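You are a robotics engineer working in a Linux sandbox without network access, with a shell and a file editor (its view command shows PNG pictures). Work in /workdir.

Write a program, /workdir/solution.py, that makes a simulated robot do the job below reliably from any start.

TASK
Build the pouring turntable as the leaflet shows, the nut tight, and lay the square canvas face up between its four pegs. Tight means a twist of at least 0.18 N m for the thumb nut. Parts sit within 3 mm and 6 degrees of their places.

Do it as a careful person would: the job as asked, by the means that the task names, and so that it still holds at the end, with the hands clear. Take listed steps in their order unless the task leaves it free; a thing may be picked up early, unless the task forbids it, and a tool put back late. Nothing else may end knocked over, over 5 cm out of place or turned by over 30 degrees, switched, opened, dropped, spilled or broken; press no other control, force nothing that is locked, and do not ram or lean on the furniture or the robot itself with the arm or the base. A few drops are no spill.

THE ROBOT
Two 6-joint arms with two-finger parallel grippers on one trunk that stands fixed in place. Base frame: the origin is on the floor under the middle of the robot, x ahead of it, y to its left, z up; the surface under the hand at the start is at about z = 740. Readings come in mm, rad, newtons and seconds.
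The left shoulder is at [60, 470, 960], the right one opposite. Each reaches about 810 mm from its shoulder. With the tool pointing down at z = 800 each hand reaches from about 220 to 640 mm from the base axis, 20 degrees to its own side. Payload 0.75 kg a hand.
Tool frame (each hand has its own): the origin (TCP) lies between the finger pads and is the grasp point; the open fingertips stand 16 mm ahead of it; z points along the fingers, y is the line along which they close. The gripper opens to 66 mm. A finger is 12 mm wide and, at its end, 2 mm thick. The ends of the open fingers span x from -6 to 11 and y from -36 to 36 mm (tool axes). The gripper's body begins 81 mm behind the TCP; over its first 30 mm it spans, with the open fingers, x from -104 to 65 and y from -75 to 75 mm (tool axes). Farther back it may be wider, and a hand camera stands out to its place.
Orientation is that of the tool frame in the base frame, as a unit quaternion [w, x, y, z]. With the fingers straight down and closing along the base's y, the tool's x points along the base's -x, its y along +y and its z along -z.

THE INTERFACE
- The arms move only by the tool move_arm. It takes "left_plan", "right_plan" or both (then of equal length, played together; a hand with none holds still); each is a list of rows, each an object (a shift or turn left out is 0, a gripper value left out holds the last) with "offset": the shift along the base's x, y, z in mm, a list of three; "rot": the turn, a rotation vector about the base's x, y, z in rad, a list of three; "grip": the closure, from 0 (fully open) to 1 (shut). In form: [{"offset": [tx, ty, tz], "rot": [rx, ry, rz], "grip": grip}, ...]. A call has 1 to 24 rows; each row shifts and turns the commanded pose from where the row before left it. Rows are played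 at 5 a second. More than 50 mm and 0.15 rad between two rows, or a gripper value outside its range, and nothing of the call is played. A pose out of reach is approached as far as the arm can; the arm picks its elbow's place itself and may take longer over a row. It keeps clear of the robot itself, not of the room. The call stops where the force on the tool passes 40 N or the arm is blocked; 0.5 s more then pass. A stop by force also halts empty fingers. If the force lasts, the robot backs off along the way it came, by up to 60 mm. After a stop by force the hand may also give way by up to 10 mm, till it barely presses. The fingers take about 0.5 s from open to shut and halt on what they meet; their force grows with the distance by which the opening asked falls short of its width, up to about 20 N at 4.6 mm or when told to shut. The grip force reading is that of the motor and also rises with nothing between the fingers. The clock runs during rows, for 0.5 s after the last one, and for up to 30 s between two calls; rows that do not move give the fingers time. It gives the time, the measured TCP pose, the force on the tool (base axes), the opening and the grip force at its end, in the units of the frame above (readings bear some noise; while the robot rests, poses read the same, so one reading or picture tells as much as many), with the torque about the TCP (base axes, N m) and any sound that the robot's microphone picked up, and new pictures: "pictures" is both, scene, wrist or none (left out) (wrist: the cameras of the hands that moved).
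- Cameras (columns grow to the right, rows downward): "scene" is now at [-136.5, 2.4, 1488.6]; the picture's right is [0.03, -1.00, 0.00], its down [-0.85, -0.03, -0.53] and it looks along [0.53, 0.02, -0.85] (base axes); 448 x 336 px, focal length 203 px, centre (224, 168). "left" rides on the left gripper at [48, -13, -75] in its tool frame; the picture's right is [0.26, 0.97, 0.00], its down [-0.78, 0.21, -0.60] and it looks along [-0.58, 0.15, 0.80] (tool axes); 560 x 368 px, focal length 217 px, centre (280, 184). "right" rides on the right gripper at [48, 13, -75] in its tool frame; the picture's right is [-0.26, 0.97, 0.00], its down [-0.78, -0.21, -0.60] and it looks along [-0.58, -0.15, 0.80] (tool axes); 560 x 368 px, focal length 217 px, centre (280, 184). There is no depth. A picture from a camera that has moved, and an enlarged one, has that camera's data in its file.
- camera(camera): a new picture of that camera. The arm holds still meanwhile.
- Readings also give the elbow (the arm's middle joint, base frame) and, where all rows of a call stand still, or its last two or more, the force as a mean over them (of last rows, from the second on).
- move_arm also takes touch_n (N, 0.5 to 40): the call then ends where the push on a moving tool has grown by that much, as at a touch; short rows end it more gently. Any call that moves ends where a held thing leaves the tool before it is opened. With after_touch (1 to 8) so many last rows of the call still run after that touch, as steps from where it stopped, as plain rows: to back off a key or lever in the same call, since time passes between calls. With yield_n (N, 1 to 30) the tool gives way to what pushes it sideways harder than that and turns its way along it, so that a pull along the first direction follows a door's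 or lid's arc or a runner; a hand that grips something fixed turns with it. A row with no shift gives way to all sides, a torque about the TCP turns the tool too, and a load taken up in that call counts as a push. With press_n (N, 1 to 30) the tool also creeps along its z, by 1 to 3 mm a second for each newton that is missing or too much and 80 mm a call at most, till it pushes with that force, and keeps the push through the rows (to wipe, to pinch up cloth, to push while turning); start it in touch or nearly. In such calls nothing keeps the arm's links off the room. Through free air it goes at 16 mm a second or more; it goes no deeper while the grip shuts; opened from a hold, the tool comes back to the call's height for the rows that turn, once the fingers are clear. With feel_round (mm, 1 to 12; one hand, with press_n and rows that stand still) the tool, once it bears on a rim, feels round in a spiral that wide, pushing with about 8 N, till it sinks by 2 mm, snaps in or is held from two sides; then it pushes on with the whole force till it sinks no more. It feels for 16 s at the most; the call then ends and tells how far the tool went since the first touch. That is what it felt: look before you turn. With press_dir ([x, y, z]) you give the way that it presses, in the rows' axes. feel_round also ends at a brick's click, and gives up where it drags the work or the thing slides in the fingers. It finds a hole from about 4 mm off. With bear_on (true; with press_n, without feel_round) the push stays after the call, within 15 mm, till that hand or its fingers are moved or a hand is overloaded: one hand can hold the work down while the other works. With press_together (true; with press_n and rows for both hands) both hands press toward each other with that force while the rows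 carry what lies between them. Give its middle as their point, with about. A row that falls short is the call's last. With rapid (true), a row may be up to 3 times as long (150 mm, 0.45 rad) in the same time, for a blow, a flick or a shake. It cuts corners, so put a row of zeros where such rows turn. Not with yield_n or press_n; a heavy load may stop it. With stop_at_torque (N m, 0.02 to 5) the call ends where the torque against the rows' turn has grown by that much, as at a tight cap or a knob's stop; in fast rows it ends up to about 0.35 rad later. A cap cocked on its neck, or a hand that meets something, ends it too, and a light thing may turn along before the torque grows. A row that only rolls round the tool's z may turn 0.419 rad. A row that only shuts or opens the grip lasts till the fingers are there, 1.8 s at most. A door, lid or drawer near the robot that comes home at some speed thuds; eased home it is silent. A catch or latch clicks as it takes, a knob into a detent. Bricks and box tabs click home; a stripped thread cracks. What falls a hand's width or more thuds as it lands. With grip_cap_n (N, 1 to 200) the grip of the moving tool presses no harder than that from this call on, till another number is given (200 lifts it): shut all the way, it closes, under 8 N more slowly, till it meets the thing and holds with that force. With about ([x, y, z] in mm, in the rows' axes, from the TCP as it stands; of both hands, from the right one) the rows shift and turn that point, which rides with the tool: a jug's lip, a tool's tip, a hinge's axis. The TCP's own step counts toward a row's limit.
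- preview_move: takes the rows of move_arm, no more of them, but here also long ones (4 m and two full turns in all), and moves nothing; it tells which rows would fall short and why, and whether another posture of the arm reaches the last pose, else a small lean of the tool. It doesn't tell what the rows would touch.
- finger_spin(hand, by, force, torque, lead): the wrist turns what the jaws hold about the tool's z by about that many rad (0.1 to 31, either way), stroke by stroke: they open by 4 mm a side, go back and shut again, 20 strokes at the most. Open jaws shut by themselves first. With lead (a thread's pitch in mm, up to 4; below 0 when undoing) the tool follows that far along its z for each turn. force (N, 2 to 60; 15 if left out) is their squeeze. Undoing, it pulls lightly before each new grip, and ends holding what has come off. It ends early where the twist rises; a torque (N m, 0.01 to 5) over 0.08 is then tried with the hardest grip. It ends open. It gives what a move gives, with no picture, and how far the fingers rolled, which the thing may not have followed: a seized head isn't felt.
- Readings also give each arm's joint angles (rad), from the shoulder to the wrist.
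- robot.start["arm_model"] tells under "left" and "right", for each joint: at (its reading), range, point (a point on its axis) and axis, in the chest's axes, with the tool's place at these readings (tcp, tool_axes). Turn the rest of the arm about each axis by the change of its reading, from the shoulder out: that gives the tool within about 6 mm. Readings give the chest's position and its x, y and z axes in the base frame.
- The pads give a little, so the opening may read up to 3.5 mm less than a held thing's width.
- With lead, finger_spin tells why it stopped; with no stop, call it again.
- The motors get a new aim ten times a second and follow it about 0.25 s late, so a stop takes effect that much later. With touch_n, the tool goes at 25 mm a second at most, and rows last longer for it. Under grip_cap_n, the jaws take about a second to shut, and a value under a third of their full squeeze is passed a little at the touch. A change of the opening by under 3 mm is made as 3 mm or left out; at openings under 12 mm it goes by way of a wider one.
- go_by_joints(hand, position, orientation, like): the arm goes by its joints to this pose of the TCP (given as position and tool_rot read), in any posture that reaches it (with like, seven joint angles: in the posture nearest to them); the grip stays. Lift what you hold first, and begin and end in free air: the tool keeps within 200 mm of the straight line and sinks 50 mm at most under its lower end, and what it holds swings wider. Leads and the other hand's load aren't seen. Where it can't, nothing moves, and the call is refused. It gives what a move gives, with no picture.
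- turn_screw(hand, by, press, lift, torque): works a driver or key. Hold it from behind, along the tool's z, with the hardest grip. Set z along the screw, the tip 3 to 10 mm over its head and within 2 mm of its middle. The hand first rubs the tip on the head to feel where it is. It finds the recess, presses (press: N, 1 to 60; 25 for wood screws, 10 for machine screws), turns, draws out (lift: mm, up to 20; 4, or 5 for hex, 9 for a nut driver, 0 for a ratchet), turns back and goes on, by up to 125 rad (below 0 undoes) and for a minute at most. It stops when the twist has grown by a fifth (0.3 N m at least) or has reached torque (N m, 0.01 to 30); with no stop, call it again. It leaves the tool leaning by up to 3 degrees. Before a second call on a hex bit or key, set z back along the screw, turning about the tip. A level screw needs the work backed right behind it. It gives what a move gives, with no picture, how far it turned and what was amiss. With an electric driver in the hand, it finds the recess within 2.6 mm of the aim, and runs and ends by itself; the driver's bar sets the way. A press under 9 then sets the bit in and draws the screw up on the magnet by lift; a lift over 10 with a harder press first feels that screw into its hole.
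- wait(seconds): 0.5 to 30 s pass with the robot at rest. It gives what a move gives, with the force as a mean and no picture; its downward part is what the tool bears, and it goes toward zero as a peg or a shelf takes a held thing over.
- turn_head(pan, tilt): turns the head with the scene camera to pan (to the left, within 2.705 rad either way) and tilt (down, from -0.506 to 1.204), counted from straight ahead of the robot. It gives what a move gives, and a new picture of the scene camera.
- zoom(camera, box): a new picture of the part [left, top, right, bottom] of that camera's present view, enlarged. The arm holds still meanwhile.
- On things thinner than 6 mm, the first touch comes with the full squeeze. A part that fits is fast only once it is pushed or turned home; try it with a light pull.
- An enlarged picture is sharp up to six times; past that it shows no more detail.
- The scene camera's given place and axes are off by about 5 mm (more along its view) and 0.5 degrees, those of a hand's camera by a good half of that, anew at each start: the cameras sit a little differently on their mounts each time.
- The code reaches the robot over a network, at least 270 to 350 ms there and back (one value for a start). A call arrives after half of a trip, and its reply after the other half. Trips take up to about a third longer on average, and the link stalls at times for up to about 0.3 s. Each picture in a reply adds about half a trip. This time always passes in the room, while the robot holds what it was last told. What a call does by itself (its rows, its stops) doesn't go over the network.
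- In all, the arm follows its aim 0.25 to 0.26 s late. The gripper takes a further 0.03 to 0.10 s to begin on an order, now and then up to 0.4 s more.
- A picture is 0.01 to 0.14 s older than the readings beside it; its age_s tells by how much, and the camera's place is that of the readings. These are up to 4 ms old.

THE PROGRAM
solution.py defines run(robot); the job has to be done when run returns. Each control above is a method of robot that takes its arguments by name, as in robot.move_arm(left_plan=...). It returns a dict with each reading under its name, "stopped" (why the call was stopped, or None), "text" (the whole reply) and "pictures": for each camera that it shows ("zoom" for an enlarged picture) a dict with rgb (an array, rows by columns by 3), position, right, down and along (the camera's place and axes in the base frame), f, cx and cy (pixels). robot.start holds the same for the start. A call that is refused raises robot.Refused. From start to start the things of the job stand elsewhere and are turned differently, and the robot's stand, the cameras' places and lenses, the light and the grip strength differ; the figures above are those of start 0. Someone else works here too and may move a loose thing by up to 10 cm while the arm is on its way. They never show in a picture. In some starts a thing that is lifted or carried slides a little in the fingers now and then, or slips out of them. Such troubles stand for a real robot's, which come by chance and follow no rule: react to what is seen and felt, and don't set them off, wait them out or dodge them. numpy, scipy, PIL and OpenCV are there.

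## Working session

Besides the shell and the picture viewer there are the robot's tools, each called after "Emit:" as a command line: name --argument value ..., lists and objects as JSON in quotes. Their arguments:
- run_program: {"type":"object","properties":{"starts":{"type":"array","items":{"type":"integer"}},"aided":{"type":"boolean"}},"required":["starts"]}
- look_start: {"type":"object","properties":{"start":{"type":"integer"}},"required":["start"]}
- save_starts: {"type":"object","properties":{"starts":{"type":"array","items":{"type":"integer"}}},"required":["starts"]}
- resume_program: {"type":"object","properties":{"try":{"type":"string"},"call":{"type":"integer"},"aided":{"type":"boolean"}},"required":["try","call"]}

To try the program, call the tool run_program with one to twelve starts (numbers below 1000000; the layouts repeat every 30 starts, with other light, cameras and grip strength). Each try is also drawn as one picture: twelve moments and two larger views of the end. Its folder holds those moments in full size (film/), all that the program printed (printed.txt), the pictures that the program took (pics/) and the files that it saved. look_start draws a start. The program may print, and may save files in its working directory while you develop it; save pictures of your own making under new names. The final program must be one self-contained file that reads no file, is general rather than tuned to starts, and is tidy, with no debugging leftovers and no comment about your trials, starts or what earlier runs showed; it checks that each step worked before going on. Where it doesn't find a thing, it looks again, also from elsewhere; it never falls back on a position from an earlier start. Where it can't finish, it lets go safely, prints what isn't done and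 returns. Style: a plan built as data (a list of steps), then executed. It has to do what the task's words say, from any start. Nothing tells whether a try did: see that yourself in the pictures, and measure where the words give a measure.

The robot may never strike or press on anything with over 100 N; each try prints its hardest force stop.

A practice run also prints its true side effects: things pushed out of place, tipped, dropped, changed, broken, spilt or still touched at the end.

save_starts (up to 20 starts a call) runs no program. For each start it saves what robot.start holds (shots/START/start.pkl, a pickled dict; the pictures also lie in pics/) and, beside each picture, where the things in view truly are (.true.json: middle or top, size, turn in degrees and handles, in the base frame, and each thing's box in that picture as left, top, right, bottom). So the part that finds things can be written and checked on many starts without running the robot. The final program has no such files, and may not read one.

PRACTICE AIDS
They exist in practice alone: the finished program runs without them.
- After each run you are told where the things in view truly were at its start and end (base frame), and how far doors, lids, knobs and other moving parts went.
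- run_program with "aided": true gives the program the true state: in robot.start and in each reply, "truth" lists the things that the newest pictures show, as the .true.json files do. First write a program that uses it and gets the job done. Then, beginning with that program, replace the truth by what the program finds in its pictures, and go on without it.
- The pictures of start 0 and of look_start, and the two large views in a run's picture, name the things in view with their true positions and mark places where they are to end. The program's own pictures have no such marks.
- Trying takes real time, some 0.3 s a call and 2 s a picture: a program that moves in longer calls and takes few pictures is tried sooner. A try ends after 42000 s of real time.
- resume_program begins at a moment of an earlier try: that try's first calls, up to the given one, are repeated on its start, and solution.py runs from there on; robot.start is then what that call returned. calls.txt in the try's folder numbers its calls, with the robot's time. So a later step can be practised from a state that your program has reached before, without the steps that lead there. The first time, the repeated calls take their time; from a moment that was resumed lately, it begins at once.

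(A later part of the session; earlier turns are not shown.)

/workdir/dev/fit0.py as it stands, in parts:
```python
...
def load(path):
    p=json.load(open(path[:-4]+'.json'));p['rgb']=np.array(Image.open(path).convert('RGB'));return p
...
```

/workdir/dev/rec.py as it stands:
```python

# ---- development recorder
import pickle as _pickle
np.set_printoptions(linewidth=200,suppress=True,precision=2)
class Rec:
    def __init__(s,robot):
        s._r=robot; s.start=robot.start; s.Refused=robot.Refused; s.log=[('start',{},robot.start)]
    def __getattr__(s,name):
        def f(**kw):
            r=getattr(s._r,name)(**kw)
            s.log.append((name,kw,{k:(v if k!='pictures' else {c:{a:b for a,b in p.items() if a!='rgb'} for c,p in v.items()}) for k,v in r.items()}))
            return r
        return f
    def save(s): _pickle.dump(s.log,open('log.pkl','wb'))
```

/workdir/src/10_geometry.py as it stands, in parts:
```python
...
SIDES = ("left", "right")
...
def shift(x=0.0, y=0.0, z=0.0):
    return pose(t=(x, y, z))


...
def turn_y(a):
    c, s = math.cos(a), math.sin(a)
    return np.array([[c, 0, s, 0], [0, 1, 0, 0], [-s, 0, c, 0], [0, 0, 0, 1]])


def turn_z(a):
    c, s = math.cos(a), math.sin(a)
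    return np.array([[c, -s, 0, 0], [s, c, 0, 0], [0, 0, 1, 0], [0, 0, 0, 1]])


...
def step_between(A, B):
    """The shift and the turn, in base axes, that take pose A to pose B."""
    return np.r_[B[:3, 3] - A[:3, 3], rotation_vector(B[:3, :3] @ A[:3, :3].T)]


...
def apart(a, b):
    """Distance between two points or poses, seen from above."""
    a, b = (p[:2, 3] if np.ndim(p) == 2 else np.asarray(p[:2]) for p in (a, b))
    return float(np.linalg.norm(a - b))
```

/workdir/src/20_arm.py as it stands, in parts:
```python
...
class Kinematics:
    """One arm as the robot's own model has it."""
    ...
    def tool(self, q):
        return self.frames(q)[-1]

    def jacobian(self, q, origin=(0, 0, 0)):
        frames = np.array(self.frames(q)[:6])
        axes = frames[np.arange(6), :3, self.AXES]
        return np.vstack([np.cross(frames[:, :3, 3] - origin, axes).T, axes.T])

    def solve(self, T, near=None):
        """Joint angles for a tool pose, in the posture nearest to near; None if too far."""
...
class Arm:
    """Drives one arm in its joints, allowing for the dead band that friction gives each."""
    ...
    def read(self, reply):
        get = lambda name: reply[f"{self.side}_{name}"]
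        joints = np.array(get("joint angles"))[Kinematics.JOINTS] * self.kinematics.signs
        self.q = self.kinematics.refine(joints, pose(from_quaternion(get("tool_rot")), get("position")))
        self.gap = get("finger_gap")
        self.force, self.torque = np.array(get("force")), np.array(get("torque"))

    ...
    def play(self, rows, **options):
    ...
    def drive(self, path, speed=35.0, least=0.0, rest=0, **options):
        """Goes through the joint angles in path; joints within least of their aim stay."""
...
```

```bash
cd /workdir && cat > dev/ex7.py <<'E'
DOWN=turn_y(math.pi)
def run(robot):
    robot=Rec(robot)
    L,R=Arm(robot,'left'),Arm(robot,'right')
    k=R.kinematics
    out=[]
    T=shift(340,-80,950)@turn_z(0.9)@DOWN
    qc=k.solve(T)
    L.drive([L.kinematics.solve(shift(330,430,1000)@DOWN)])
    R.play(R.rows([R.q,qc],35))
    def step(dq,n=1,rest=0,tag=0):
        nonlocal qc
        rows=[]
        for i in range(n):
            s=step_between(k.tool(qc),k.tool(qc+dq/n));qc=qc+dq/n
            rows.append({'offset':s[:3].tolist(),'rot':s[3:].tolist()})
        r=R.play(rows+[{}]*rest)
        out.append((tag,qc.copy(),R.q.copy(),k.jacobian(R.q,k.tool(R.q)[:3,3]).T@np.r_[R.force/1000,R.torque],r['clock']))
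    one=np.array([1,1,-1,1,1,1])*1e-3
    for sgn,n in ((1,25),(-1,35),(1,25)):
        for i in range(n): step(one*1.5*sgn,tag=0)
    for sgn,n in ((-1,14),(1,14)):
        for i in range(n): step(one*5*sgn,tag=1)
    for sgn,n in ((-1,8),(1,8)):
        for i in range(n): step(one*12*sgn,n=1,tag=2)
    for sgn,n in ((-1,8),(1,8)):
        for i in range(n): step(one*12*sgn,n=8,tag=3)
    for i in range(8): step(one*0,tag=4,rest=5)
    _pickle.dump(out,open('out.pkl','wb'))
    robot.save()
E
cat src/10_geometry.py src/20_arm.py dev/rec.py dev/ex7.py > solution.py
cat > dev/show7.py <<'E'
import pickle,sys,numpy as np
from PIL import Image,ImageDraw
out=pickle.load(open(f'runs/{sys.argv[1]}/out.pkl','rb'))
qc=np.array([o[1] for o in out]);q=np.array([o[2] for o in out]);tag=[o[0] for o in out]
W=1500;H=150;im=Image.new('RGB',(W,H*6),'white');d=ImageDraw.Draw(im);n=len(out)
for j in range(6):
    y0=j*H+H//2;e=(qc-q)[:,j]*1e3;m=(e.max()+e.min())/2;s=3 if j in(1,2) else 6
    d.line([0,j*H,W,j*H],fill='black');d.text((2,j*H+2),f'j{j} lag mid {m:.1f} grid 5 mrad; blue=joint step',fill='black')
    for g in range(-4,5):
        if abs(g*5*s)<H/2:d.line([0,y0-g*5*s,W,y0-g*5*s],fill=(225,225,225))
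    for i in range(n):
        x=10+i*(W-20)/n
        if i and tag[i]!=tag[i-1]: d.line([x-4,j*H,x-4,j*H+H],fill='green')
        if i:
            d.line([x,y0,x,y0-(q[i,j]-q[i-1,j])*1e3*s],fill='blue');d.line([x-(W-20)/n,y0-(e[i-1]-m)*s,x,y0-(e[i]-m)*s],fill='red')
        d.ellipse([x-2,y0-(e[i]-m)*s-2,x+2,y0-(e[i]-m)*s+2],fill='red')
im.save('pics/m.png')
E
```

```text
(no output)
```

Emit:
run_program --starts '[1]'

```text
start 1: the program ran to its end; ended at 201 s after 155 calls; force stops 0; side effects: none; picture: runs/013_start1/film.png
truly, at the start (base frame, mm): spindle foot middle [344.0, -26.0, 771.0], turned -52.0 degrees; thrust bearing middle [523.0, -56.0, 745.0], turned -89.0 degrees; turntable hub middle [344.0, 352.0, 765.0], turned -14.0 degrees; blue cross arm middle [320.0, -379.0, 747.0], turned -89.0 degrees; pink cross arm middle [247.0, -329.0, 747.0], turned -87.0 degrees; steel washer middle [555.0, -243.0, 757.0], turned -82.0 degrees; canvas peg middle [385.0, -186.0, 763.0], turned -86.0 degrees; canvas peg middle [388.0, -240.0, 763.0], turned -86.0 degrees; canvas peg middle [392.0, -295.0, 763.0], turned -86.0 degrees; canvas peg middle [396.0, -350.0, 763.0], turned -86.0 degrees; square blank canvas middle [337.0, 189.0, 788.0], turned -84.0 degrees; thumb nut middle [563.0, -297.0, 753.0], turned -82.0 degrees; peg block middle [390.0, -268.0, 748.0], turned -86.0 degrees; canvas stand block middle [337.0, 189.0, 760.0], turned -84.0 degrees; washer board middle [559.0, -273.0, 748.0], turned -82.0 degrees; leaflet middle [664.0, 65.0, 873.0], turned -91.0 degrees
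truly, at the end (base frame, mm): spindle foot middle [344.0, -26.0, 771.0], turned -52.0 degrees; thrust bearing middle [523.0, -56.0, 745.0], turned -89.0 degrees; turntable hub middle [344.0, 352.0, 765.0], turned -14.0 degrees; blue cross arm middle [320.0, -379.0, 747.0], turned -89.0 degrees; pink cross arm middle [247.0, -329.0, 747.0], turned -87.0 degrees; steel washer middle [555.0, -243.0, 757.0], turned -82.0 degrees; canvas peg middle [385.0, -186.0, 763.0], turned -86.0 degrees; canvas peg middle [388.0, -240.0, 763.0], turned -86.0 degrees; canvas peg middle [392.0, -295.0, 763.0], turned -86.0 degrees; canvas peg middle [396.0, -350.0, 763.0], turned -86.0 degrees; square blank canvas middle [337.0, 189.0, 788.0], turned -84.0 degrees; thumb nut middle [563.0, -297.0, 753.0], turned -82.0 degrees; peg block middle [390.0, -268.0, 748.0], turned -86.0 degrees; canvas stand block middle [337.0, 189.0, 760.0], turned -84.0 degrees; washer board middle [559.0, -273.0, 748.0], turned -82.0 degrees; leaflet middle [664.0, 65.0, 873.0], turned -91.0 degrees
```

```bash
cd /workdir && python3 dev/show7.py 013_start1
```

```text
(no output)
```

View /workdir/pics/m.png

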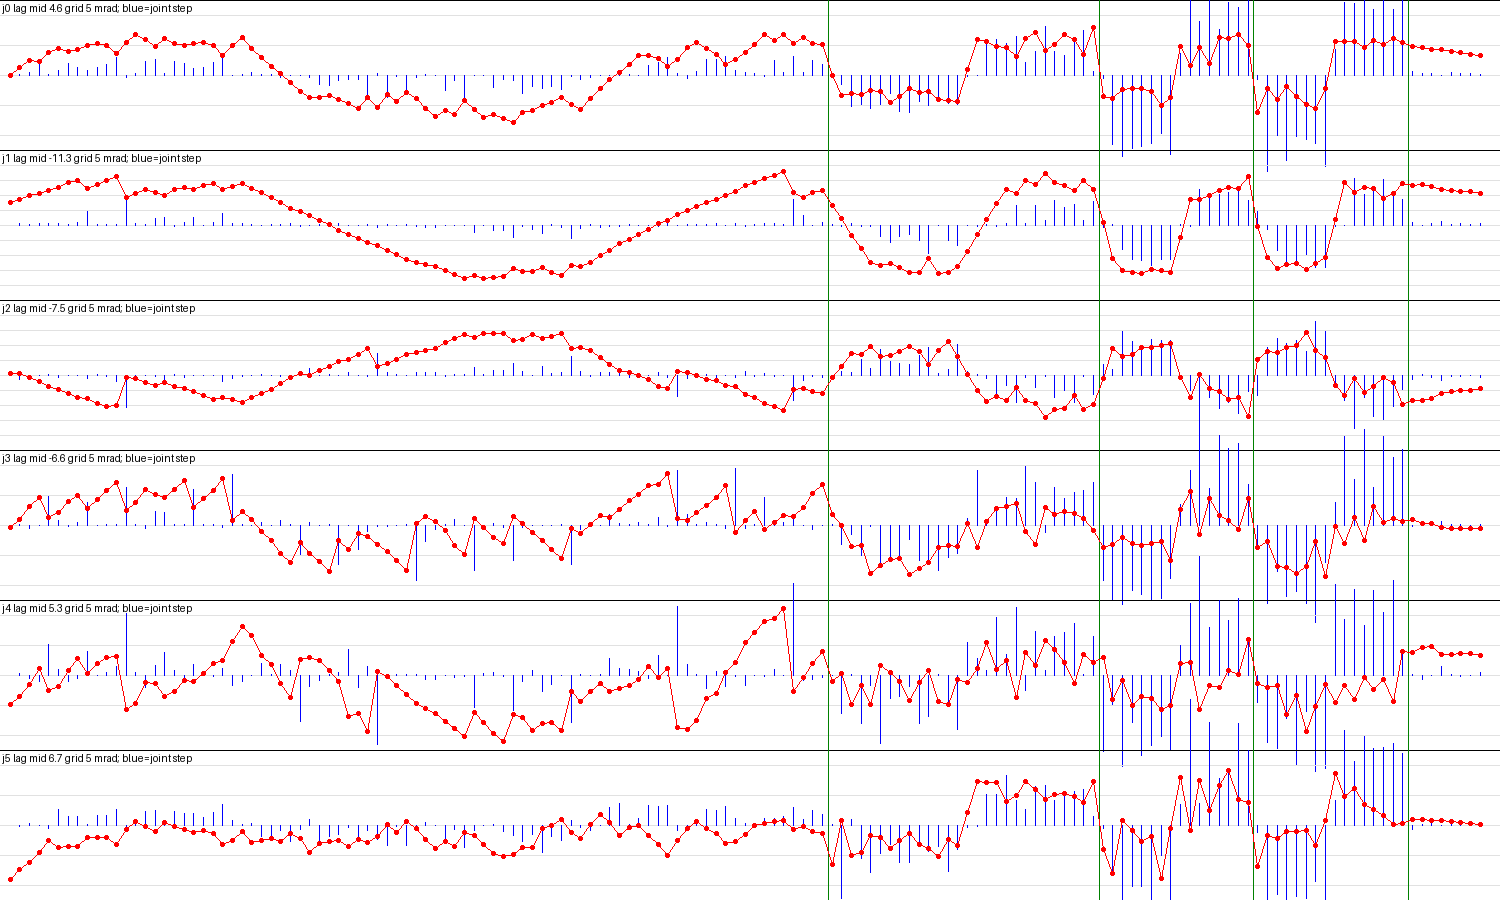

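```bash
cd /workdir && cat > dev/show7b.py <<'E'
import pickle,sys,numpy as np
from PIL import Image,ImageDraw
exec(open('src/10_geometry.py').read());exec(open('src/20_arm.py').read())
out=pickle.load(open(f'runs/{sys.argv[1]}/out.pkl','rb'))
st=pickle.load(open('shots/1/start.pkl','rb'));k=Kinematics(st,'right')
qc=np.array([o[1] for o in out]);q=np.array([o[2] for o in out]);tau=np.array([o[3] for o in out]);tag=[o[0] for o in out]
W=1500;H=130;im=Image.new('RGB',(W,H*6),'white');d=ImageDraw.Draw(im);n=len(out)
for j in range(6):
    y0=j*H+H//2;e=(qc-q)[:,j]*1e3;m=(e.max()+e.min())/2;s=3 if j in(1,2) else 5
    t=-tau[:,j];t=(t-(t.max()+t.min())/2);ts=55/np.abs(t).max()
    d.line([0,j*H,W,j*H],fill='black');d.text((2,j*H+2),f'j{j} red lag, black torque max {np.abs(t).max():.2f}',fill='black')
    for i in range(1,n):
        x=10+i*(W-20)/n;x0=x-(W-20)/n
        d.line([x0,y0-(e[i-1]-m)*s,x,y0-(e[i]-m)*s],fill='red');d.line([x0,y0-t[i-1]*ts,x,y0-t[i]*ts],fill='black')
im.save('pics/m.png')
E
python3 dev/show7b.py 013_start1
```

```text
(no output)
```

View /workdir/pics/m.png

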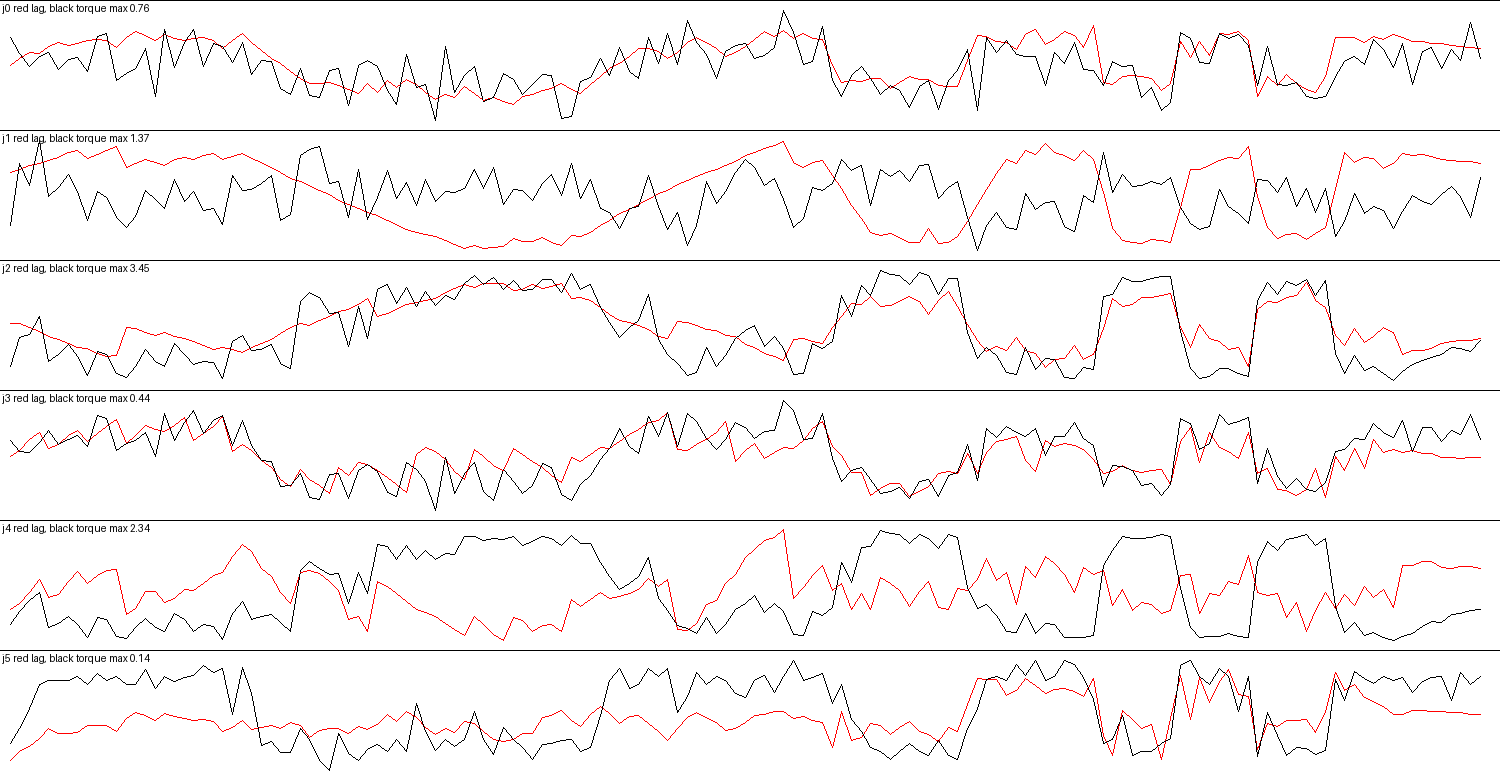

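```bash
cd /workdir && cat > dev/show7c.py <<'E'
import pickle,sys,numpy as np
exec(open('src/10_geometry.py').read());exec(open('src/20_arm.py').read())
out=pickle.load(open(f'runs/{sys.argv[1]}/out.pkl','rb'))
st=pickle.load(open('shots/1/start.pkl','rb'));k=Kinematics(st,'right')
f=lambda a:' '.join('%5.1f'%x for x in a)
for i in range(int(sys.argv[2]),int(sys.argv[3])):
    t,qc,q,tau,c=out[i];A=k.tool(q);s=step_between(A,k.tool(qc));R=turn_z(q[0])[:3,:3]
    print(i,'lag pos',f(s[:3]@R),' rot',f(s[3:]@R*1e3),'| dq',f((q-out[i-1][2])*1e3),'| dt %.1f'%(c-out[i-1][4]))
E
python3 dev/show7c.py 013_start1 26 86
```

```text
26 lag pos   1.7   2.1   4.2  rot  -7.6  -5.5   5.1 | dq   0.0  -0.1   0.1   0.4   1.9  -1.9 | dt 1.0
27 lag pos   1.7   1.1   4.5  rot  -9.1  -7.0   3.5 | dq   0.0   0.0  -0.0  -0.0   0.0  -1.9 | dt 1.1
28 lag pos   1.9   0.1   4.7  rot -11.3 -10.1   3.2 | dq  -0.4   0.3  -0.4   0.8   1.7  -1.0 | dt 1.1
29 lag pos   1.8  -0.9   5.0  rot -12.9 -12.0   0.7 | dq  -0.0   0.3  -0.6   0.0   0.7  -2.8 | dt 1.0
30 lag pos   0.3  -0.9   5.3  rot  -9.5  -5.8  -0.5 | dq  -0.0  -0.4   0.4  -4.9  -7.7  -0.8 | dt 1.1
31 lag pos   0.4  -1.8   6.1  rot -11.2  -7.4   1.1 | dq  -0.4  -0.2   2.1   0.4  -1.8   0.9 | dt 1.1
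32 lag pos   0.1  -2.1   6.4  rot -12.6  -8.0  -0.0 | dq  -1.5   0.3  -0.2  -0.2  -1.0  -2.9 | dt 1.1
33 lag pos   0.1  -2.2   6.7  rot -14.1  -9.6   0.1 | dq  -1.8  -0.0   0.1   0.0   0.1  -1.9 | dt 1.1
34 lag pos   0.1  -1.5   7.2  rot  -9.1 -11.8  -1.7 | dq  -0.9   0.5  -0.2  -6.6   0.4  -1.6 | dt 1.0
35 lag pos   1.1  -2.2   7.5  rot -10.6 -18.2  -1.3 | dq  -0.8  -0.3   0.9  -0.0   4.2  -0.5 | dt 1.1
36 lag pos   0.6  -2.1   7.7  rot  -8.0 -17.3  -3.8 | dq  -0.7  -0.2  -0.1  -4.1  -2.0  -2.8 | dt 1.0
37 lag pos   0.8  -1.2   7.9  rot  -8.5 -20.0  -1.4 | dq  -3.4   0.0  -0.3  -1.0   1.5  -1.0 | dt 1.1
38 lag pos   0.3  -2.3  10.0  rot  -9.7 -16.5  -3.6 | dq   0.2  -0.7   7.2  -0.2 -11.5  -2.4 | dt 1.1
39 lag pos   0.3  -1.5  10.5  rot -11.0 -18.2  -3.1 | dq  -3.7   0.2   0.7  -0.3  -0.6  -3.5 | dt 1.0
40 lag pos   0.2  -2.4  10.8  rot -12.3 -19.8  -2.8 | dq  -0.3  -0.1   0.1  -0.1   0.0  -0.2 | dt 1.1
41 lag pos   0.2  -1.9  11.1  rot -14.0 -21.3  -2.8 | dq  -3.1   0.1  -0.1   0.2   0.0  -3.4 | dt 1.1
42 lag pos   0.3  -1.0  11.4  rot  -6.4 -23.1  -4.2 | dq  -0.3  -0.5   0.8  -9.2   0.1  -0.3 | dt 1.0
43 lag pos   0.3  -1.5  11.5  rot  -5.2 -23.9  -4.2 | dq   0.1  -0.7   0.7  -2.7  -0.8   0.4 | dt 1.1
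44 lag pos   0.3  -2.3  11.7  rot  -6.0 -24.8  -3.9 | dq  -0.1  -0.8   0.9  -0.7  -0.7  -0.0 | dt 1.1
45 lag pos   0.1  -2.1  11.8  rot  -7.5 -25.7  -3.7 | dq  -2.6  -0.2  -0.4   0.0  -0.1  -2.7 | dt 1.0
46 lag pos  -0.0  -2.9  12.0  rot  -9.9 -26.6  -3.2 | dq  -0.8  -0.3   0.2   1.0  -0.4  -0.7 | dt 1.1
47 lag pos  -0.1  -2.1  12.1  rot -11.4 -27.8  -3.0 | dq  -3.7  -0.2   0.0  -0.0  -0.2  -3.8 | dt 1.0
48 lag pos  -0.6  -1.6  12.0  rot  -5.5 -24.0  -4.9 | dq  -0.1  -2.5   2.7  -7.5  -5.5  -0.9 | dt 1.1
49 lag pos  -0.6  -2.6  12.2  rot  -6.9 -25.5  -4.6 | dq  -0.1  -0.3   0.2  -0.0   0.2  -0.1 | dt 1.1
50 lag pos  -0.2  -2.6  12.1  rot  -8.5 -27.2  -2.2 | dq  -2.0  -1.7   1.5   0.2   0.4   0.1 | dt 1.0
51 lag pos  -0.0  -3.2  11.8  rot  -9.5 -27.9  -2.3 | dq  -0.8  -1.9   1.4  -0.5  -0.3  -1.1 | dt 1.1
52 lag pos  -0.4  -2.6  11.2  rot  -5.2 -23.1  -3.9 | dq  -0.9  -4.3   3.9  -5.9  -6.0  -1.7 | dt 1.1
53 lag pos  -0.4  -2.0  11.6  rot  -6.4 -24.2  -3.3 | dq  -3.1  -0.5   1.1  -0.3  -1.0  -2.7 | dt 1.0
54 lag pos  -0.3  -2.1  11.2  rot  -7.7 -25.0  -2.7 | dq  -1.9  -1.4  -0.1  -0.1   0.7  -1.6 | dt 1.1
55 lag pos  -0.3  -2.0  11.0  rot  -9.0 -23.8  -4.9 | dq  -2.3  -2.8   2.9  -0.1  -2.8  -4.6 | dt 1.0
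56 lag pos  -0.5  -2.1  11.4  rot -10.5 -24.3  -4.6 | dq  -2.0   0.1   0.6  -0.0  -1.7  -2.0 | dt 1.1
57 lag pos  -0.4  -2.0  11.6  rot -12.0 -25.8  -4.5 | dq  -2.3  -0.7   0.8   0.0  -0.1  -2.5 | dt 1.1
58 lag pos  -0.5  -1.5  11.5  rot  -7.0 -20.9  -4.5 | dq  -0.3  -4.7   6.3  -6.6  -8.0   0.7 | dt 1.1
59 lag pos  -0.3  -2.1  11.5  rot  -7.8 -22.3  -4.0 | dq  -0.7  -1.3   1.1  -0.7   0.1  -0.4 | dt 1.1
60 lag pos  -0.4  -0.9  11.2  rot  -6.5 -20.6  -4.8 | dq  -0.4   0.2  -0.4   0.2  -0.1  -0.9 | dt 1.1
61 lag pos  -0.1   0.1  10.8  rot  -5.0 -19.4  -5.1 | dq  -0.1  -0.7   0.8  -0.0   0.1  -0.0 | dt 1.1
62 lag pos   0.7   0.8  10.6  rot  -5.2 -20.9  -2.2 | dq  -0.0  -0.4   0.8   1.7   2.8   2.8 | dt 1.0
63 lag pos   1.2   1.6  10.2  rot  -3.9 -20.5   0.9 | dq   0.3  -0.6   0.7   0.2   1.1   3.6 | dt 1.1
64 lag pos   1.2   2.6   9.7  rot  -2.4 -19.2   0.5 | dq   0.1   0.2  -1.0   0.0   0.9   0.1 | dt 1.0
65 lag pos   1.3   3.5   9.2  rot  -1.4 -17.7   1.5 | dq  -0.0  -0.3  -0.2   0.5   0.6   1.1 | dt 1.1
66 lag pos   1.2   3.8   8.8  rot  -0.1 -15.3   2.9 | dq   1.5  -0.1  -0.2   0.1  -0.7   3.2 | dt 1.1
67 lag pos   2.1   3.6   8.6  rot   0.2 -17.3   4.0 | dq   2.0  -0.6   0.9   1.2   3.2   3.1 | dt 1.0
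68 lag pos   1.9   3.3   8.2  rot   1.9 -15.2   4.0 | dq   2.9   0.4  -1.0  -0.3  -0.0   3.3 | dt 1.1
69 lag pos   2.4   2.3   5.6  rot  -5.5 -17.6   4.1 | dq   0.3  -0.3  -7.2   9.0  11.5  -0.9 | dt 1.0
70 lag pos   2.5   3.3   5.0  rot  -5.7 -16.8   4.1 | dq  -0.5   0.1  -1.2   1.7   1.8  -0.6 | dt 1.0
71 lag pos   2.4   4.0   4.7  rot  -4.4 -15.0   3.7 | dq   0.6   0.1  -0.5   0.2   0.1   0.4 | dt 1.1
72 lag pos   2.1   3.7   4.5  rot  -3.4 -11.5   3.6 | dq   2.5   0.2   0.0   0.5  -2.2   2.6 | dt 1.0
73 lag pos   1.9   3.4   4.1  rot  -2.1  -9.8   3.1 | dq   2.5   0.6  -1.3   0.2   0.5   2.4 | dt 1.1
74 lag pos   1.6   3.1   3.8  rot   0.0  -6.4   2.8 | dq   3.1  -0.0  -0.0  -0.6  -1.9   3.1 | dt 1.0
75 lag pos   1.4   1.9   3.4  rot  -7.7  -4.2   4.8 | dq   0.7   0.4  -0.9   9.4  -0.3   1.1 | dt 1.0
76 lag pos   1.4   2.9   3.3  rot  -5.7  -1.5   4.4 | dq   0.3  -0.4   1.0  -0.6  -1.8   0.3 | dt 1.1
77 lag pos   1.3   3.8   3.0  rot  -4.3   0.4   4.1 | dq   0.2   0.3  -0.5   0.1  -0.1   0.1 | dt 1.1
78 lag pos   1.4   4.0   3.0  rot  -7.3   1.4   6.0 | dq  -0.2   0.3   0.5   4.5  -0.3   1.2 | dt 1.1
79 lag pos   1.5   3.8   2.7  rot  -6.1   2.2   4.4 | dq   2.4   0.4  -0.6   0.3   0.9   1.0 | dt 1.1
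80 lag pos   1.5   4.5   2.5  rot  -5.0   3.8   5.3 | dq   0.4   0.1  -0.1   0.3  -0.0   1.5 | dt 1.1
81 lag pos   2.6   3.7   3.8  rot  -5.2 -10.2   5.0 | dq   3.1   8.6  -8.4   1.7  15.3   3.0 | dt 1.1
82 lag pos   2.0   4.5   4.4  rot  -3.6  -8.9   5.2 | dq   0.4   3.0  -1.9  -0.1  -0.8   0.9 | dt 1.0
83 lag pos   1.8   4.5   3.9  rot  -1.4  -6.0   4.8 | dq   2.5  -0.1  -0.5  -0.8  -0.8   2.4 | dt 1.1
84 lag pos   1.6   4.7   3.9  rot   0.1  -4.1   4.7 | dq   1.7   0.9  -0.8  -0.0  -0.5   1.8 | dt 1.1
85 lag pos   1.3   1.3   4.8  rot  -4.7  -9.0   5.4 | dq   0.1   0.2  -0.3   0.0  -0.1   0.1 | dt 1.1
```

```bash
cd /workdir && cat > dev/ex7.py <<'E'
DOWN=turn_y(math.pi)
def run(robot):
    robot=Rec(robot)
    L,R=Arm(robot,'left'),Arm(robot,'right')
    k=R.kinematics
    out=[]
    T=shift(340,-80,950)@turn_z(0.9)@DOWN
    qc=k.solve(T)
    L.drive([L.kinematics.solve(shift(330,430,1000)@DOWN)])
    R.play(R.rows([R.q,qc],35))
    def step(dq,wig,tag=0):
        nonlocal qc
        rows=[];e=np.eye(6)[5];q0=qc;qc=qc+dq
        for q1 in [qc+w*e for w in wig]:
            s=step_between(k.tool(q0),k.tool(q1));q0=q1
            rows.append({'offset':s[:3].tolist(),'rot':s[3:].tolist()})
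        r=R.play(rows)
        out.append((tag,qc.copy(),R.q.copy(),k.jacobian(R.q,k.tool(R.q)[:3,3]).T@np.r_[R.force/1000,R.torque],r['clock']))
    one=np.array([1,1,-1,1,1,1])*1e-3
    for tag,wig in enumerate([(.03,0),(.06,0),(.04,-.04,0),(.12,0)]):
        for sgn,n in ((1,20),(-1,20)):
            for i in range(n): step(one*2.5*sgn,wig,tag=tag)
    _pickle.dump(out,open('out.pkl','wb'))
    robot.save()
E
cat src/10_geometry.py src/20_arm.py dev/rec.py dev/ex7.py > solution.py
```

```text
(no output)
```

Emit:
run_program --starts '[1]'

```text
start 1: the program ran to its end; ended at 219 s after 162 calls; force stops 0; side effects: none; picture: runs/014_start1/film.png
truly, at the start (base frame, mm): spindle foot middle [344.0, -26.0, 771.0], turned -52.0 degrees; thrust bearing middle [523.0, -56.0, 745.0], turned -89.0 degrees; turntable hub middle [344.0, 352.0, 765.0], turned -14.0 degrees; blue cross arm middle [320.0, -379.0, 747.0], turned -89.0 degrees; pink cross arm middle [247.0, -329.0, 747.0], turned -87.0 degrees; steel washer middle [555.0, -243.0, 757.0], turned -82.0 degrees; canvas peg middle [385.0, -186.0, 763.0], turned -86.0 degrees; canvas peg middle [388.0, -240.0, 763.0], turned -86.0 degrees; canvas peg middle [392.0, -295.0, 763.0], turned -86.0 degrees; canvas peg middle [396.0, -350.0, 763.0], turned -86.0 degrees; square blank canvas middle [337.0, 189.0, 788.0], turned -84.0 degrees; thumb nut middle [563.0, -297.0, 753.0], turned -82.0 degrees; peg block middle [390.0, -268.0, 748.0], turned -86.0 degrees; canvas stand block middle [337.0, 189.0, 760.0], turned -84.0 degrees; washer board middle [559.0, -273.0, 748.0], turned -82.0 degrees; leaflet middle [664.0, 65.0, 873.0], turned -91.0 degrees
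truly, at the end (base frame, mm): spindle foot middle [344.0, -26.0, 771.0], turned -52.0 degrees; thrust bearing middle [523.0, -56.0, 745.0], turned -89.0 degrees; turntable hub middle [344.0, 352.0, 765.0], turned -14.0 degrees; blue cross arm middle [320.0, -379.0, 747.0], turned -89.0 degrees; pink cross arm middle [247.0, -329.0, 747.0], turned -87.0 degrees; steel washer middle [555.0, -243.0, 757.0], turned -82.0 degrees; canvas peg middle [385.0, -186.0, 763.0], turned -86.0 degrees; canvas peg middle [388.0, -240.0, 763.0], turned -86.0 degrees; canvas peg middle [392.0, -295.0, 763.0], turned -86.0 degrees; canvas peg middle [396.0, -350.0, 763.0], turned -86.0 degrees; square blank canvas middle [337.0, 189.0, 788.0], turned -84.0 degrees; thumb nut middle [563.0, -297.0, 753.0], turned -82.0 degrees; peg block middle [390.0, -268.0, 748.0], turned -86.0 degrees; canvas stand block middle [337.0, 189.0, 760.0], turned -84.0 degrees; washer board middle [559.0, -273.0, 748.0], turned -82.0 degrees; leaflet middle [664.0, 65.0, 873.0], turned -91.0 degrees
```

```bash
cd /workdir && python3 dev/show7.py 014_start1
```

```text
(no output)
```

View /workdir/pics/m.png

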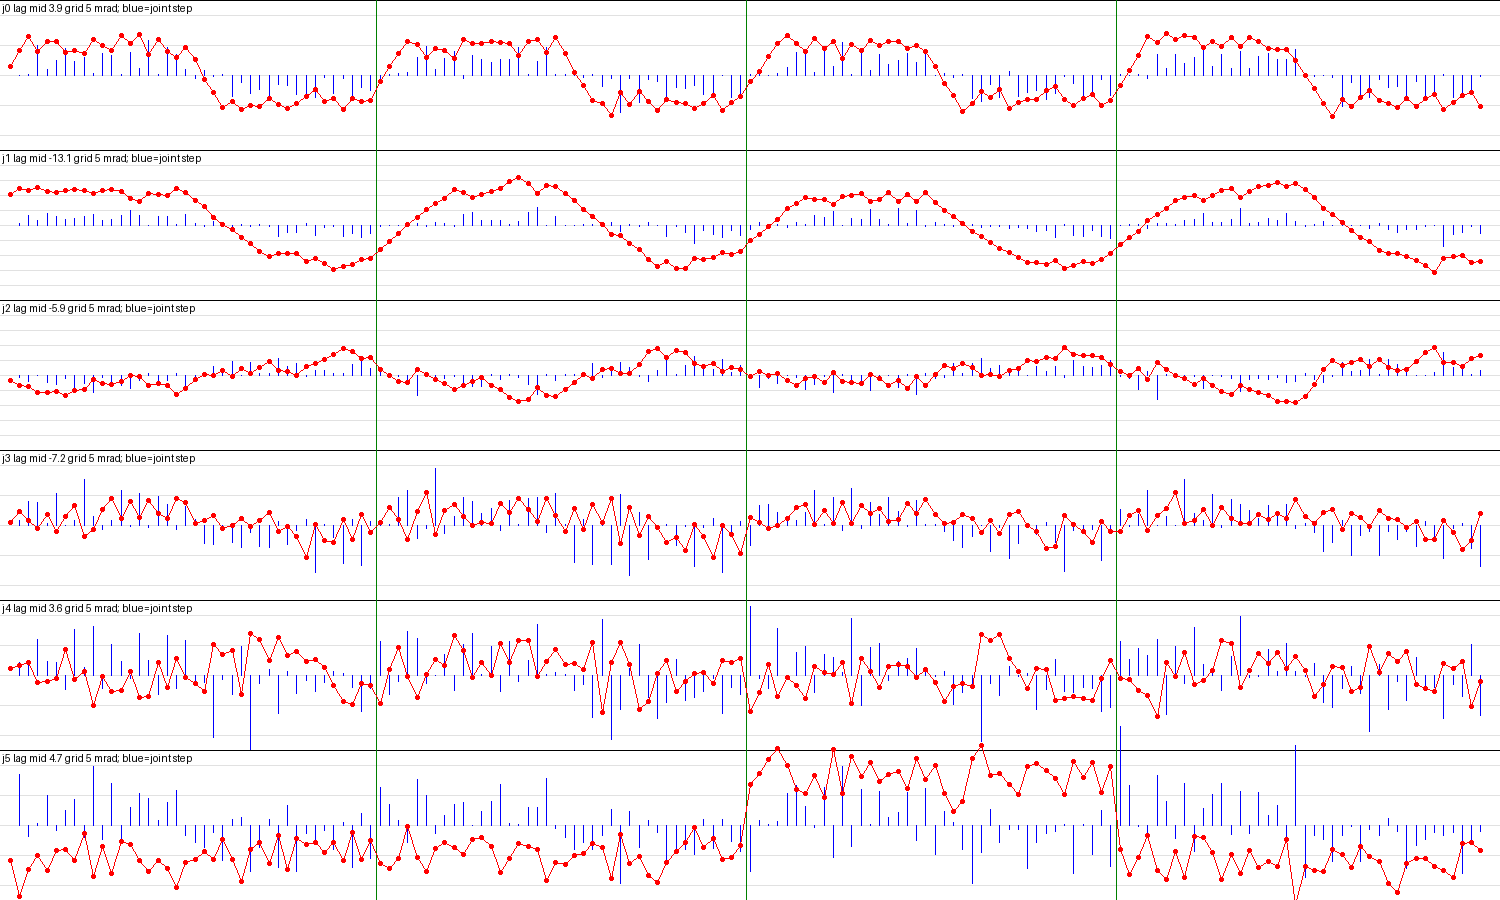

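```bash
cd /workdir && cat > dev/ex7.py <<'E'
DOWN=turn_y(math.pi)
def run(robot):
    robot=Rec(robot)
    L,R=Arm(robot,'left'),Arm(robot,'right')
    L.drive([L.kinematics.solve(shift(330,430,1000)@DOWN)])
    k=R.kinematics
    out=[]
    rng=np.random.default_rng(0)
    for trial in range(8):
        T=shift([340,400,300,420][trial%4],[-20,-20,-120,20][trial%4],865)@turn_z(0.9)@turn_y(-[0,.2,0,.35][trial%4])@DOWN
        R.drive([k.solve(shift(z=70)@T)])
        R.drive([k.solve(shift(z=40)@T)])
        T=shift(*rng.normal(0,1.5,2),0)@T
        n=2 if trial<4 else 1
        for it in range(13):
            A=k.tool(R.q);e=(T[:3,3]-A[:3,3]);Rq=turn_z(R.q[0])[:3,:3]
            out.append((trial,it,-e@Rq,step_between(T,A)[3:]@Rq*1e3))
            d=e@Rq; d[2]=-3; d[:2]*=0.7
            r=apart(A,k.shoulder)
            if abs(d[1])>0.25:
                lead=np.sign(d[1])*0.003; extra=(lead-R.lead[0])
                if extra*d[1]<0: extra=0
            else: extra=0;d[1]=0
            d[1]+=extra*r
            q0=R.q
            R.play([{'offset':(Rq@d/n).tolist()}]*n)
            R.lead[0]=np.clip(R.lead[0]+d[1]/r-(R.q-q0)[0],-.004,.004)
    _pickle.dump(out,open('out.pkl','wb'))
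    robot.save()
E
cat src/10_geometry.py src/20_arm.py dev/rec.py dev/ex7.py > solution.py
cat > dev/show7d.py <<'E'
import pickle,sys,numpy as np
f=lambda a:' '.join('%4.1f'%x for x in a)
for r in sys.argv[1:]:
  out=pickle.load(open(f'runs/{r}/out.pkl','rb'))
  for t in range(8):
    A=np.array([np.r_[o[2],o[3]] for o in out if o[0]==t])
    print(t,'rad',f(A[:,0]),'| tan',f(A[:,1]),'| dz',f(np.diff(A[:,2])[-6:]),'| rot',f(A[-1,3:]))
E
```

```text
(no output)
```

Emit:
run_program --starts '[1,0]'

```text
start 1: the program ran to its end; ended at 152 s after 121 calls; force stops 0; side effects: none; picture: runs/015_start1/film.png
truly, at the start (base frame, mm): spindle foot middle [344.0, -26.0, 771.0], turned -52.0 degrees; thrust bearing middle [523.0, -56.0, 745.0], turned -89.0 degrees; turntable hub middle [344.0, 352.0, 765.0], turned -14.0 degrees; blue cross arm middle [320.0, -379.0, 747.0], turned -89.0 degrees; pink cross arm middle [247.0, -329.0, 747.0], turned -87.0 degrees; steel washer middle [555.0, -243.0, 757.0], turned -82.0 degrees; canvas peg middle [385.0, -186.0, 763.0], turned -86.0 degrees; canvas peg middle [388.0, -240.0, 763.0], turned -86.0 degrees; canvas peg middle [392.0, -295.0, 763.0], turned -86.0 degrees; canvas peg middle [396.0, -350.0, 763.0], turned -86.0 degrees; square blank canvas middle [337.0, 189.0, 788.0], turned -84.0 degrees; thumb nut middle [563.0, -297.0, 753.0], turned -82.0 degrees; peg block middle [390.0, -268.0, 748.0], turned -86.0 degrees; canvas stand block middle [337.0, 189.0, 760.0], turned -84.0 degrees; washer board middle [559.0, -273.0, 748.0], turned -82.0 degrees; leaflet middle [664.0, 65.0, 873.0], turned -91.0 degrees
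truly, at the end (base frame, mm): spindle foot middle [344.0, -26.0, 771.0], turned -52.0 degrees; thrust bearing middle [523.0, -56.0, 745.0], turned -89.0 degrees; turntable hub middle [344.0, 352.0, 765.0], turned -14.0 degrees; blue cross arm middle [320.0, -379.0, 747.0], turned -89.0 degrees; pink cross arm middle [247.0, -329.0, 747.0], turned -87.0 degrees; canvas peg middle [385.0, -186.0, 763.0], turned -86.0 degrees; canvas peg middle [388.0, -240.0, 763.0], turned -86.0 degrees; canvas peg middle [392.0, -295.0, 763.0], turned -86.0 degrees; canvas peg middle [396.0, -350.0, 763.0], turned -86.0 degrees; square blank canvas middle [337.0, 189.0, 788.0], turned -84.0 degrees; canvas stand block middle [337.0, 189.0, 760.0], turned -84.0 degrees; leaflet middle [664.0, 65.0, 873.0], turned -91.0 degrees; peg block middle [390.0, -268.0, 748.0], turned -86.0 degrees; washer board middle [559.0, -273.0, 748.0], turned -82.0 degrees

start 0: the program ran to its end; ended at 144 s after 121 calls; force stops 0; side effects: none; picture: runs/015_start0/film.png
truly, at the start (base frame, mm): spindle foot middle [435.0, 88.0, 771.0], turned 36.0 degrees; thrust bearing middle [267.0, 98.0, 745.0], turned -167.0 degrees; turntable hub middle [245.0, 301.0, 765.0], turned -17.0 degrees; blue cross arm middle [273.0, -108.0, 747.0], turned 87.0 degrees; steel washer middle [459.0, -136.0, 757.0], turned -75.0 degrees; canvas peg middle [363.0, -133.0, 763.0], turned -101.0 degrees; canvas peg middle [353.0, -187.0, 763.0], turned -101.0 degrees; canvas peg middle [343.0, -241.0, 763.0], turned -101.0 degrees; canvas peg middle [333.0, -295.0, 763.0], turned -101.0 degrees; square blank canvas middle [424.0, 327.0, 788.0], turned -82.0 degrees; thumb nut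 middle [474.0, -189.0, 753.0], turned -75.0 degrees; peg block middle [348.0, -214.0, 748.0], turned -101.0 degrees; washer board middle [467.0, -165.0, 748.0], turned -75.0 degrees; canvas stand block middle [424.0, 327.0, 760.0], turned -82.0 degrees
truly, at the end (base frame, mm): spindle foot middle [435.0, 88.0, 771.0], turned 36.0 degrees; thrust bearing middle [267.0, 98.0, 745.0], turned -167.0 degrees; turntable hub middle [245.0, 301.0, 765.0], turned -17.0 degrees; blue cross arm middle [273.0, -108.0, 747.0], turned 87.0 degrees; canvas peg middle [363.0, -133.0, 763.0], turned -101.0 degrees; canvas peg middle [353.0, -187.0, 763.0], turned -101.0 degrees; canvas peg middle [343.0, -241.0, 763.0], turned -101.0 degrees; canvas peg middle [333.0, -295.0, 763.0], turned -101.0 degrees; square blank canvas middle [424.0, 327.0, 788.0], turned -82.0 degrees; thumb nut middle [474.0, -189.0, 753.0], turned -75.0 degrees; washer board middle [467.0, -165.0, 748.0], turned -75.0 degrees; peg block middle [348.0, -214.0, 748.0], turned -101.0 degrees; canvas stand block middle [424.0, 327.0, 760.0], turned -82.0 degrees; leaflet middle [706.0, 123.0, 873.0], turned -102.0 degrees
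```

```bash
cd /workdir && python3 dev/show7d.py 015_start1 015_start0
```

```text
0 rad -2.7 -2.9 -1.5  0.1  2.8  0.9  1.1  0.6 -0.7 -0.5  0.2  1.0  0.2 | tan  0.0 -0.3 -0.7 -1.0 -0.8 -0.9 -0.8 -0.8 -0.4  0.0  0.0  0.0  0.1 | dz -2.6 -3.7 -0.5 -2.2 -2.3 -3.6 | rot  1.3  8.9 -8.1
1 rad -1.6 -1.1 -0.3 -0.2 -0.4  0.7  0.1 -0.5  0.3 -0.1 -0.4 -0.4  0.3 | tan -0.2  0.7  0.8  1.0  0.8  0.8  0.8  0.4  0.1 -0.6 -0.4 -0.5 -0.5 | dz -3.5 -2.8 -2.5 -3.3 -2.7 -2.9 | rot -1.2 -8.4  1.3
2 rad -4.9 -6.1 -1.2 -0.1  1.8  3.2  0.6 -0.3  0.3 -0.2  0.4 -0.5 -0.1 | tan  0.0 -0.2 -0.6 -0.3 -0.2 -0.2 -0.3 -0.2  0.1 -0.0 -0.1 -0.2 -0.2 | dz -3.1 -1.0 -4.6 -2.6 -2.7 -3.0 | rot  3.0  5.2  2.5
3 rad -3.8 -4.3 -1.5 -1.2 -0.3  1.1  2.7  0.7 -0.9 -0.6 -0.3  1.1  0.4 | tan  0.0  0.2  0.3  0.6  0.9  1.0  0.5 -0.5 -0.7 -0.6 -0.5 -0.6 -0.5 | dz -6.5 -4.1 -1.0 -0.6 -1.2 -4.0 | rot  1.7  5.6  5.9
4 rad  0.4  0.3 -0.5  0.1  0.5 -0.5 -0.6 -0.1  0.6  0.1  0.7  0.3  0.9 | tan  0.1 -0.1 -0.2 -0.1 -0.1 -0.2 -0.1 -0.1 -0.3 -0.1 -0.2 -0.3 -0.3 | dz -0.5 -2.3 -2.9 -1.6 -2.8 -3.9 | rot -0.8 -11.3 -8.5
5 rad -1.1 -0.6  0.0  0.1 -0.0  0.3  0.4  0.2  0.6 -0.0 -0.7 -0.3 -0.1 | tan -0.5 -0.1  0.1  0.3  0.3  0.5  0.9  0.4  0.4  0.1 -0.0  0.1  0.0 | dz -2.3 -3.6 -3.1 -3.0 -2.4 -3.8 | rot  1.7  1.3  8.6
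6 rad -0.7 -0.5  0.4  0.2  0.4 -0.2  0.1  0.7 -0.1 -0.5  0.0  0.3  0.1 | tan -1.6  0.6  0.7  0.6  0.7  0.6  0.5  0.5 -0.0  0.1 -0.9 -0.7 -0.9 | dz -3.2 -3.0 -2.4 -3.3 -3.3 -2.1 | rot -3.1  5.5 11.1
7 rad  0.2  0.5 -0.1 -0.4 -0.1 -0.3 -0.2  0.2  0.2  0.5 -0.7 -0.1 -0.3 | tan -0.4 -0.6 -0.5 -0.6 -0.5 -0.3 -0.2  0.2  0.1 -0.1  0.1  0.2  0.4 | dz -2.8 -3.6 -2.7 -3.4 -2.2 -4.1 | rot  2.7 11.9 -3.2
0 rad  0.7 -0.9 -0.7 -0.3 -0.6  0.3  0.3  0.0 -0.5 -0.5  0.7 -0.3 -0.4 | tan  1.4 -1.9 -2.1 -1.9 -1.5 -0.8  0.4  0.3  0.4  0.0  0.2  0.2 -0.1 | dz -3.0 -2.2 -4.7 -2.3 -3.6 -2.8 | rot  6.6  9.9 13.1
1 rad  1.4  0.4  0.4  0.1  0.3  0.5  0.3 -1.4 -0.5  0.4  1.6  0.4 -0.0 | tan  1.1  0.0 -0.8 -0.6 -0.6 -0.4 -0.2 -0.2  0.1  0.4  0.4  0.4  0.4 | dz -4.2  0.1 -0.2  0.1 -4.1 -1.9 | rot -0.4 -40.7 -3.6
2 rad -3.0 -3.3 -3.2 -1.7  0.0  1.4  3.1  2.4 -0.2  0.1  0.8  0.2 -0.5 | tan  0.0  0.7  0.5  0.7  0.6  0.4  0.0  0.0  0.1 -0.2 -0.4  0.2 -0.1 | dz -2.2 -3.9 -1.0 -3.0 -3.0 -2.9 | rot  1.9 -3.1  6.1
3 rad -3.1 -3.6 -2.4  0.4  2.2  2.5 -0.3  0.3  0.1  0.5 -0.5 -0.6 -1.5 | tan -1.1  0.5  0.4  0.4  0.3  0.4  0.2  0.1  0.2  0.1  0.1  0.1 -0.0 | dz -0.2 -2.2 -1.1 -3.8 -2.2 -4.4 | rot -2.5 10.6 -2.1
4 rad  5.0  1.6 -0.1  0.4 -0.9 -0.5  0.2  0.1  0.6 -0.1 -0.4  0.3  1.1 | tan -0.4  0.1  0.3  0.4  0.3  0.4  0.2  0.1  0.1 -0.2  0.2  0.2  0.1 | dz -2.2 -1.1 -2.5 -2.3 -0.1 -1.2 | rot -0.7 -39.2  0.8
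5 rad  1.2  0.9 -0.1 -0.3  0.2  0.0 -0.1 -0.5 -0.5 -0.2 -0.2  0.2  0.1 | tan -1.5  0.2  0.0  0.3  0.3  0.2  0.5  0.4  0.4  0.3  0.4  0.3  0.1 | dz -2.8 -3.1 -2.7 -2.8 -4.0 -3.0 | rot -5.8 -3.9  8.9
6 rad  0.8 -0.3  0.3  1.0  0.5  0.3 -0.1 -0.9 -0.5 -0.1  0.3  0.4 -0.0 | tan -2.8 -1.9 -0.2  0.8  0.9  0.8  0.7  0.7  0.5 -0.5 -0.4 -0.6 -0.3 | dz -3.3 -3.0 -3.1 -3.2 -2.4 -3.2 | rot -2.7 -5.0 -6.4
7 rad  2.1  1.3  0.1 -0.1  0.4  0.1  0.1 -0.4  0.0  0.5  0.0 -0.3  0.1 | tan -0.8  0.5  0.4  0.7 -0.0 -1.2 -1.3 -1.2 -0.9  0.7  0.9  0.8  0.5 | dz -2.8 -4.0 -2.4 -3.0 -3.7 -2.8 | rot  1.4  1.7  1.6
```

```bash
cd /workdir
cat > dev/ex8.py <<'E'
DOWN=turn_y(math.pi)
def run(robot):
    robot=Rec(robot)
    A={h:Arm(robot,h) for h in SIDES};S={'left':1,'right':-1}
    for h in SIDES: A[h].drive([A[h].kinematics.solve(shift(330,450*S[h],980)@DOWN)],speed=48)
    p=robot.turn_head(pan=0,tilt=1.0)['pictures']['scene']
    X=np.array([[x,y,740] for x in (180,680) for y in (-470,450)])-p['position']
    u=np.c_[X@p['right'],X@p['down']]/(X@p['along'])[:,None]*p['f']+[p['cx'],p['cy']]
    lo,hi=u.min(0),u.max(0);print(lo,hi)
    w=112;h_=84
    for x in np.linspace(lo[0],hi[0]-w,3):
        for y in np.linspace(lo[1],hi[1]-h_,2): robot.zoom(camera='scene',box=[x,y,x+w,y+h_])
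    for h in SIDES:
        a=A[h];k=a.kinematics
        a.drive([k.solve(shift(300,330*S[h],940)@turn_z(-1.2*S[h])@DOWN)],speed=48,pictures='wrist')
        a.play([{'grip':.5},{},{}],pictures='wrist')
        a.play([{'grip':.85},{},{}],pictures='wrist')
        a.drive([k.solve(shift(300,130*S[h],940)@turn_z(1.0*S[h])@DOWN)],speed=48)
        a.play([{'grip':0},{},{}],pictures='wrist')
        a.drive([k.solve(shift(330,450*S[h],980)@DOWN)],speed=48)
    robot.save()
E
cat src/10_geometry.py src/20_arm.py dev/rec.py dev/ex8.py > solution.py
```

```text
(no output)
```

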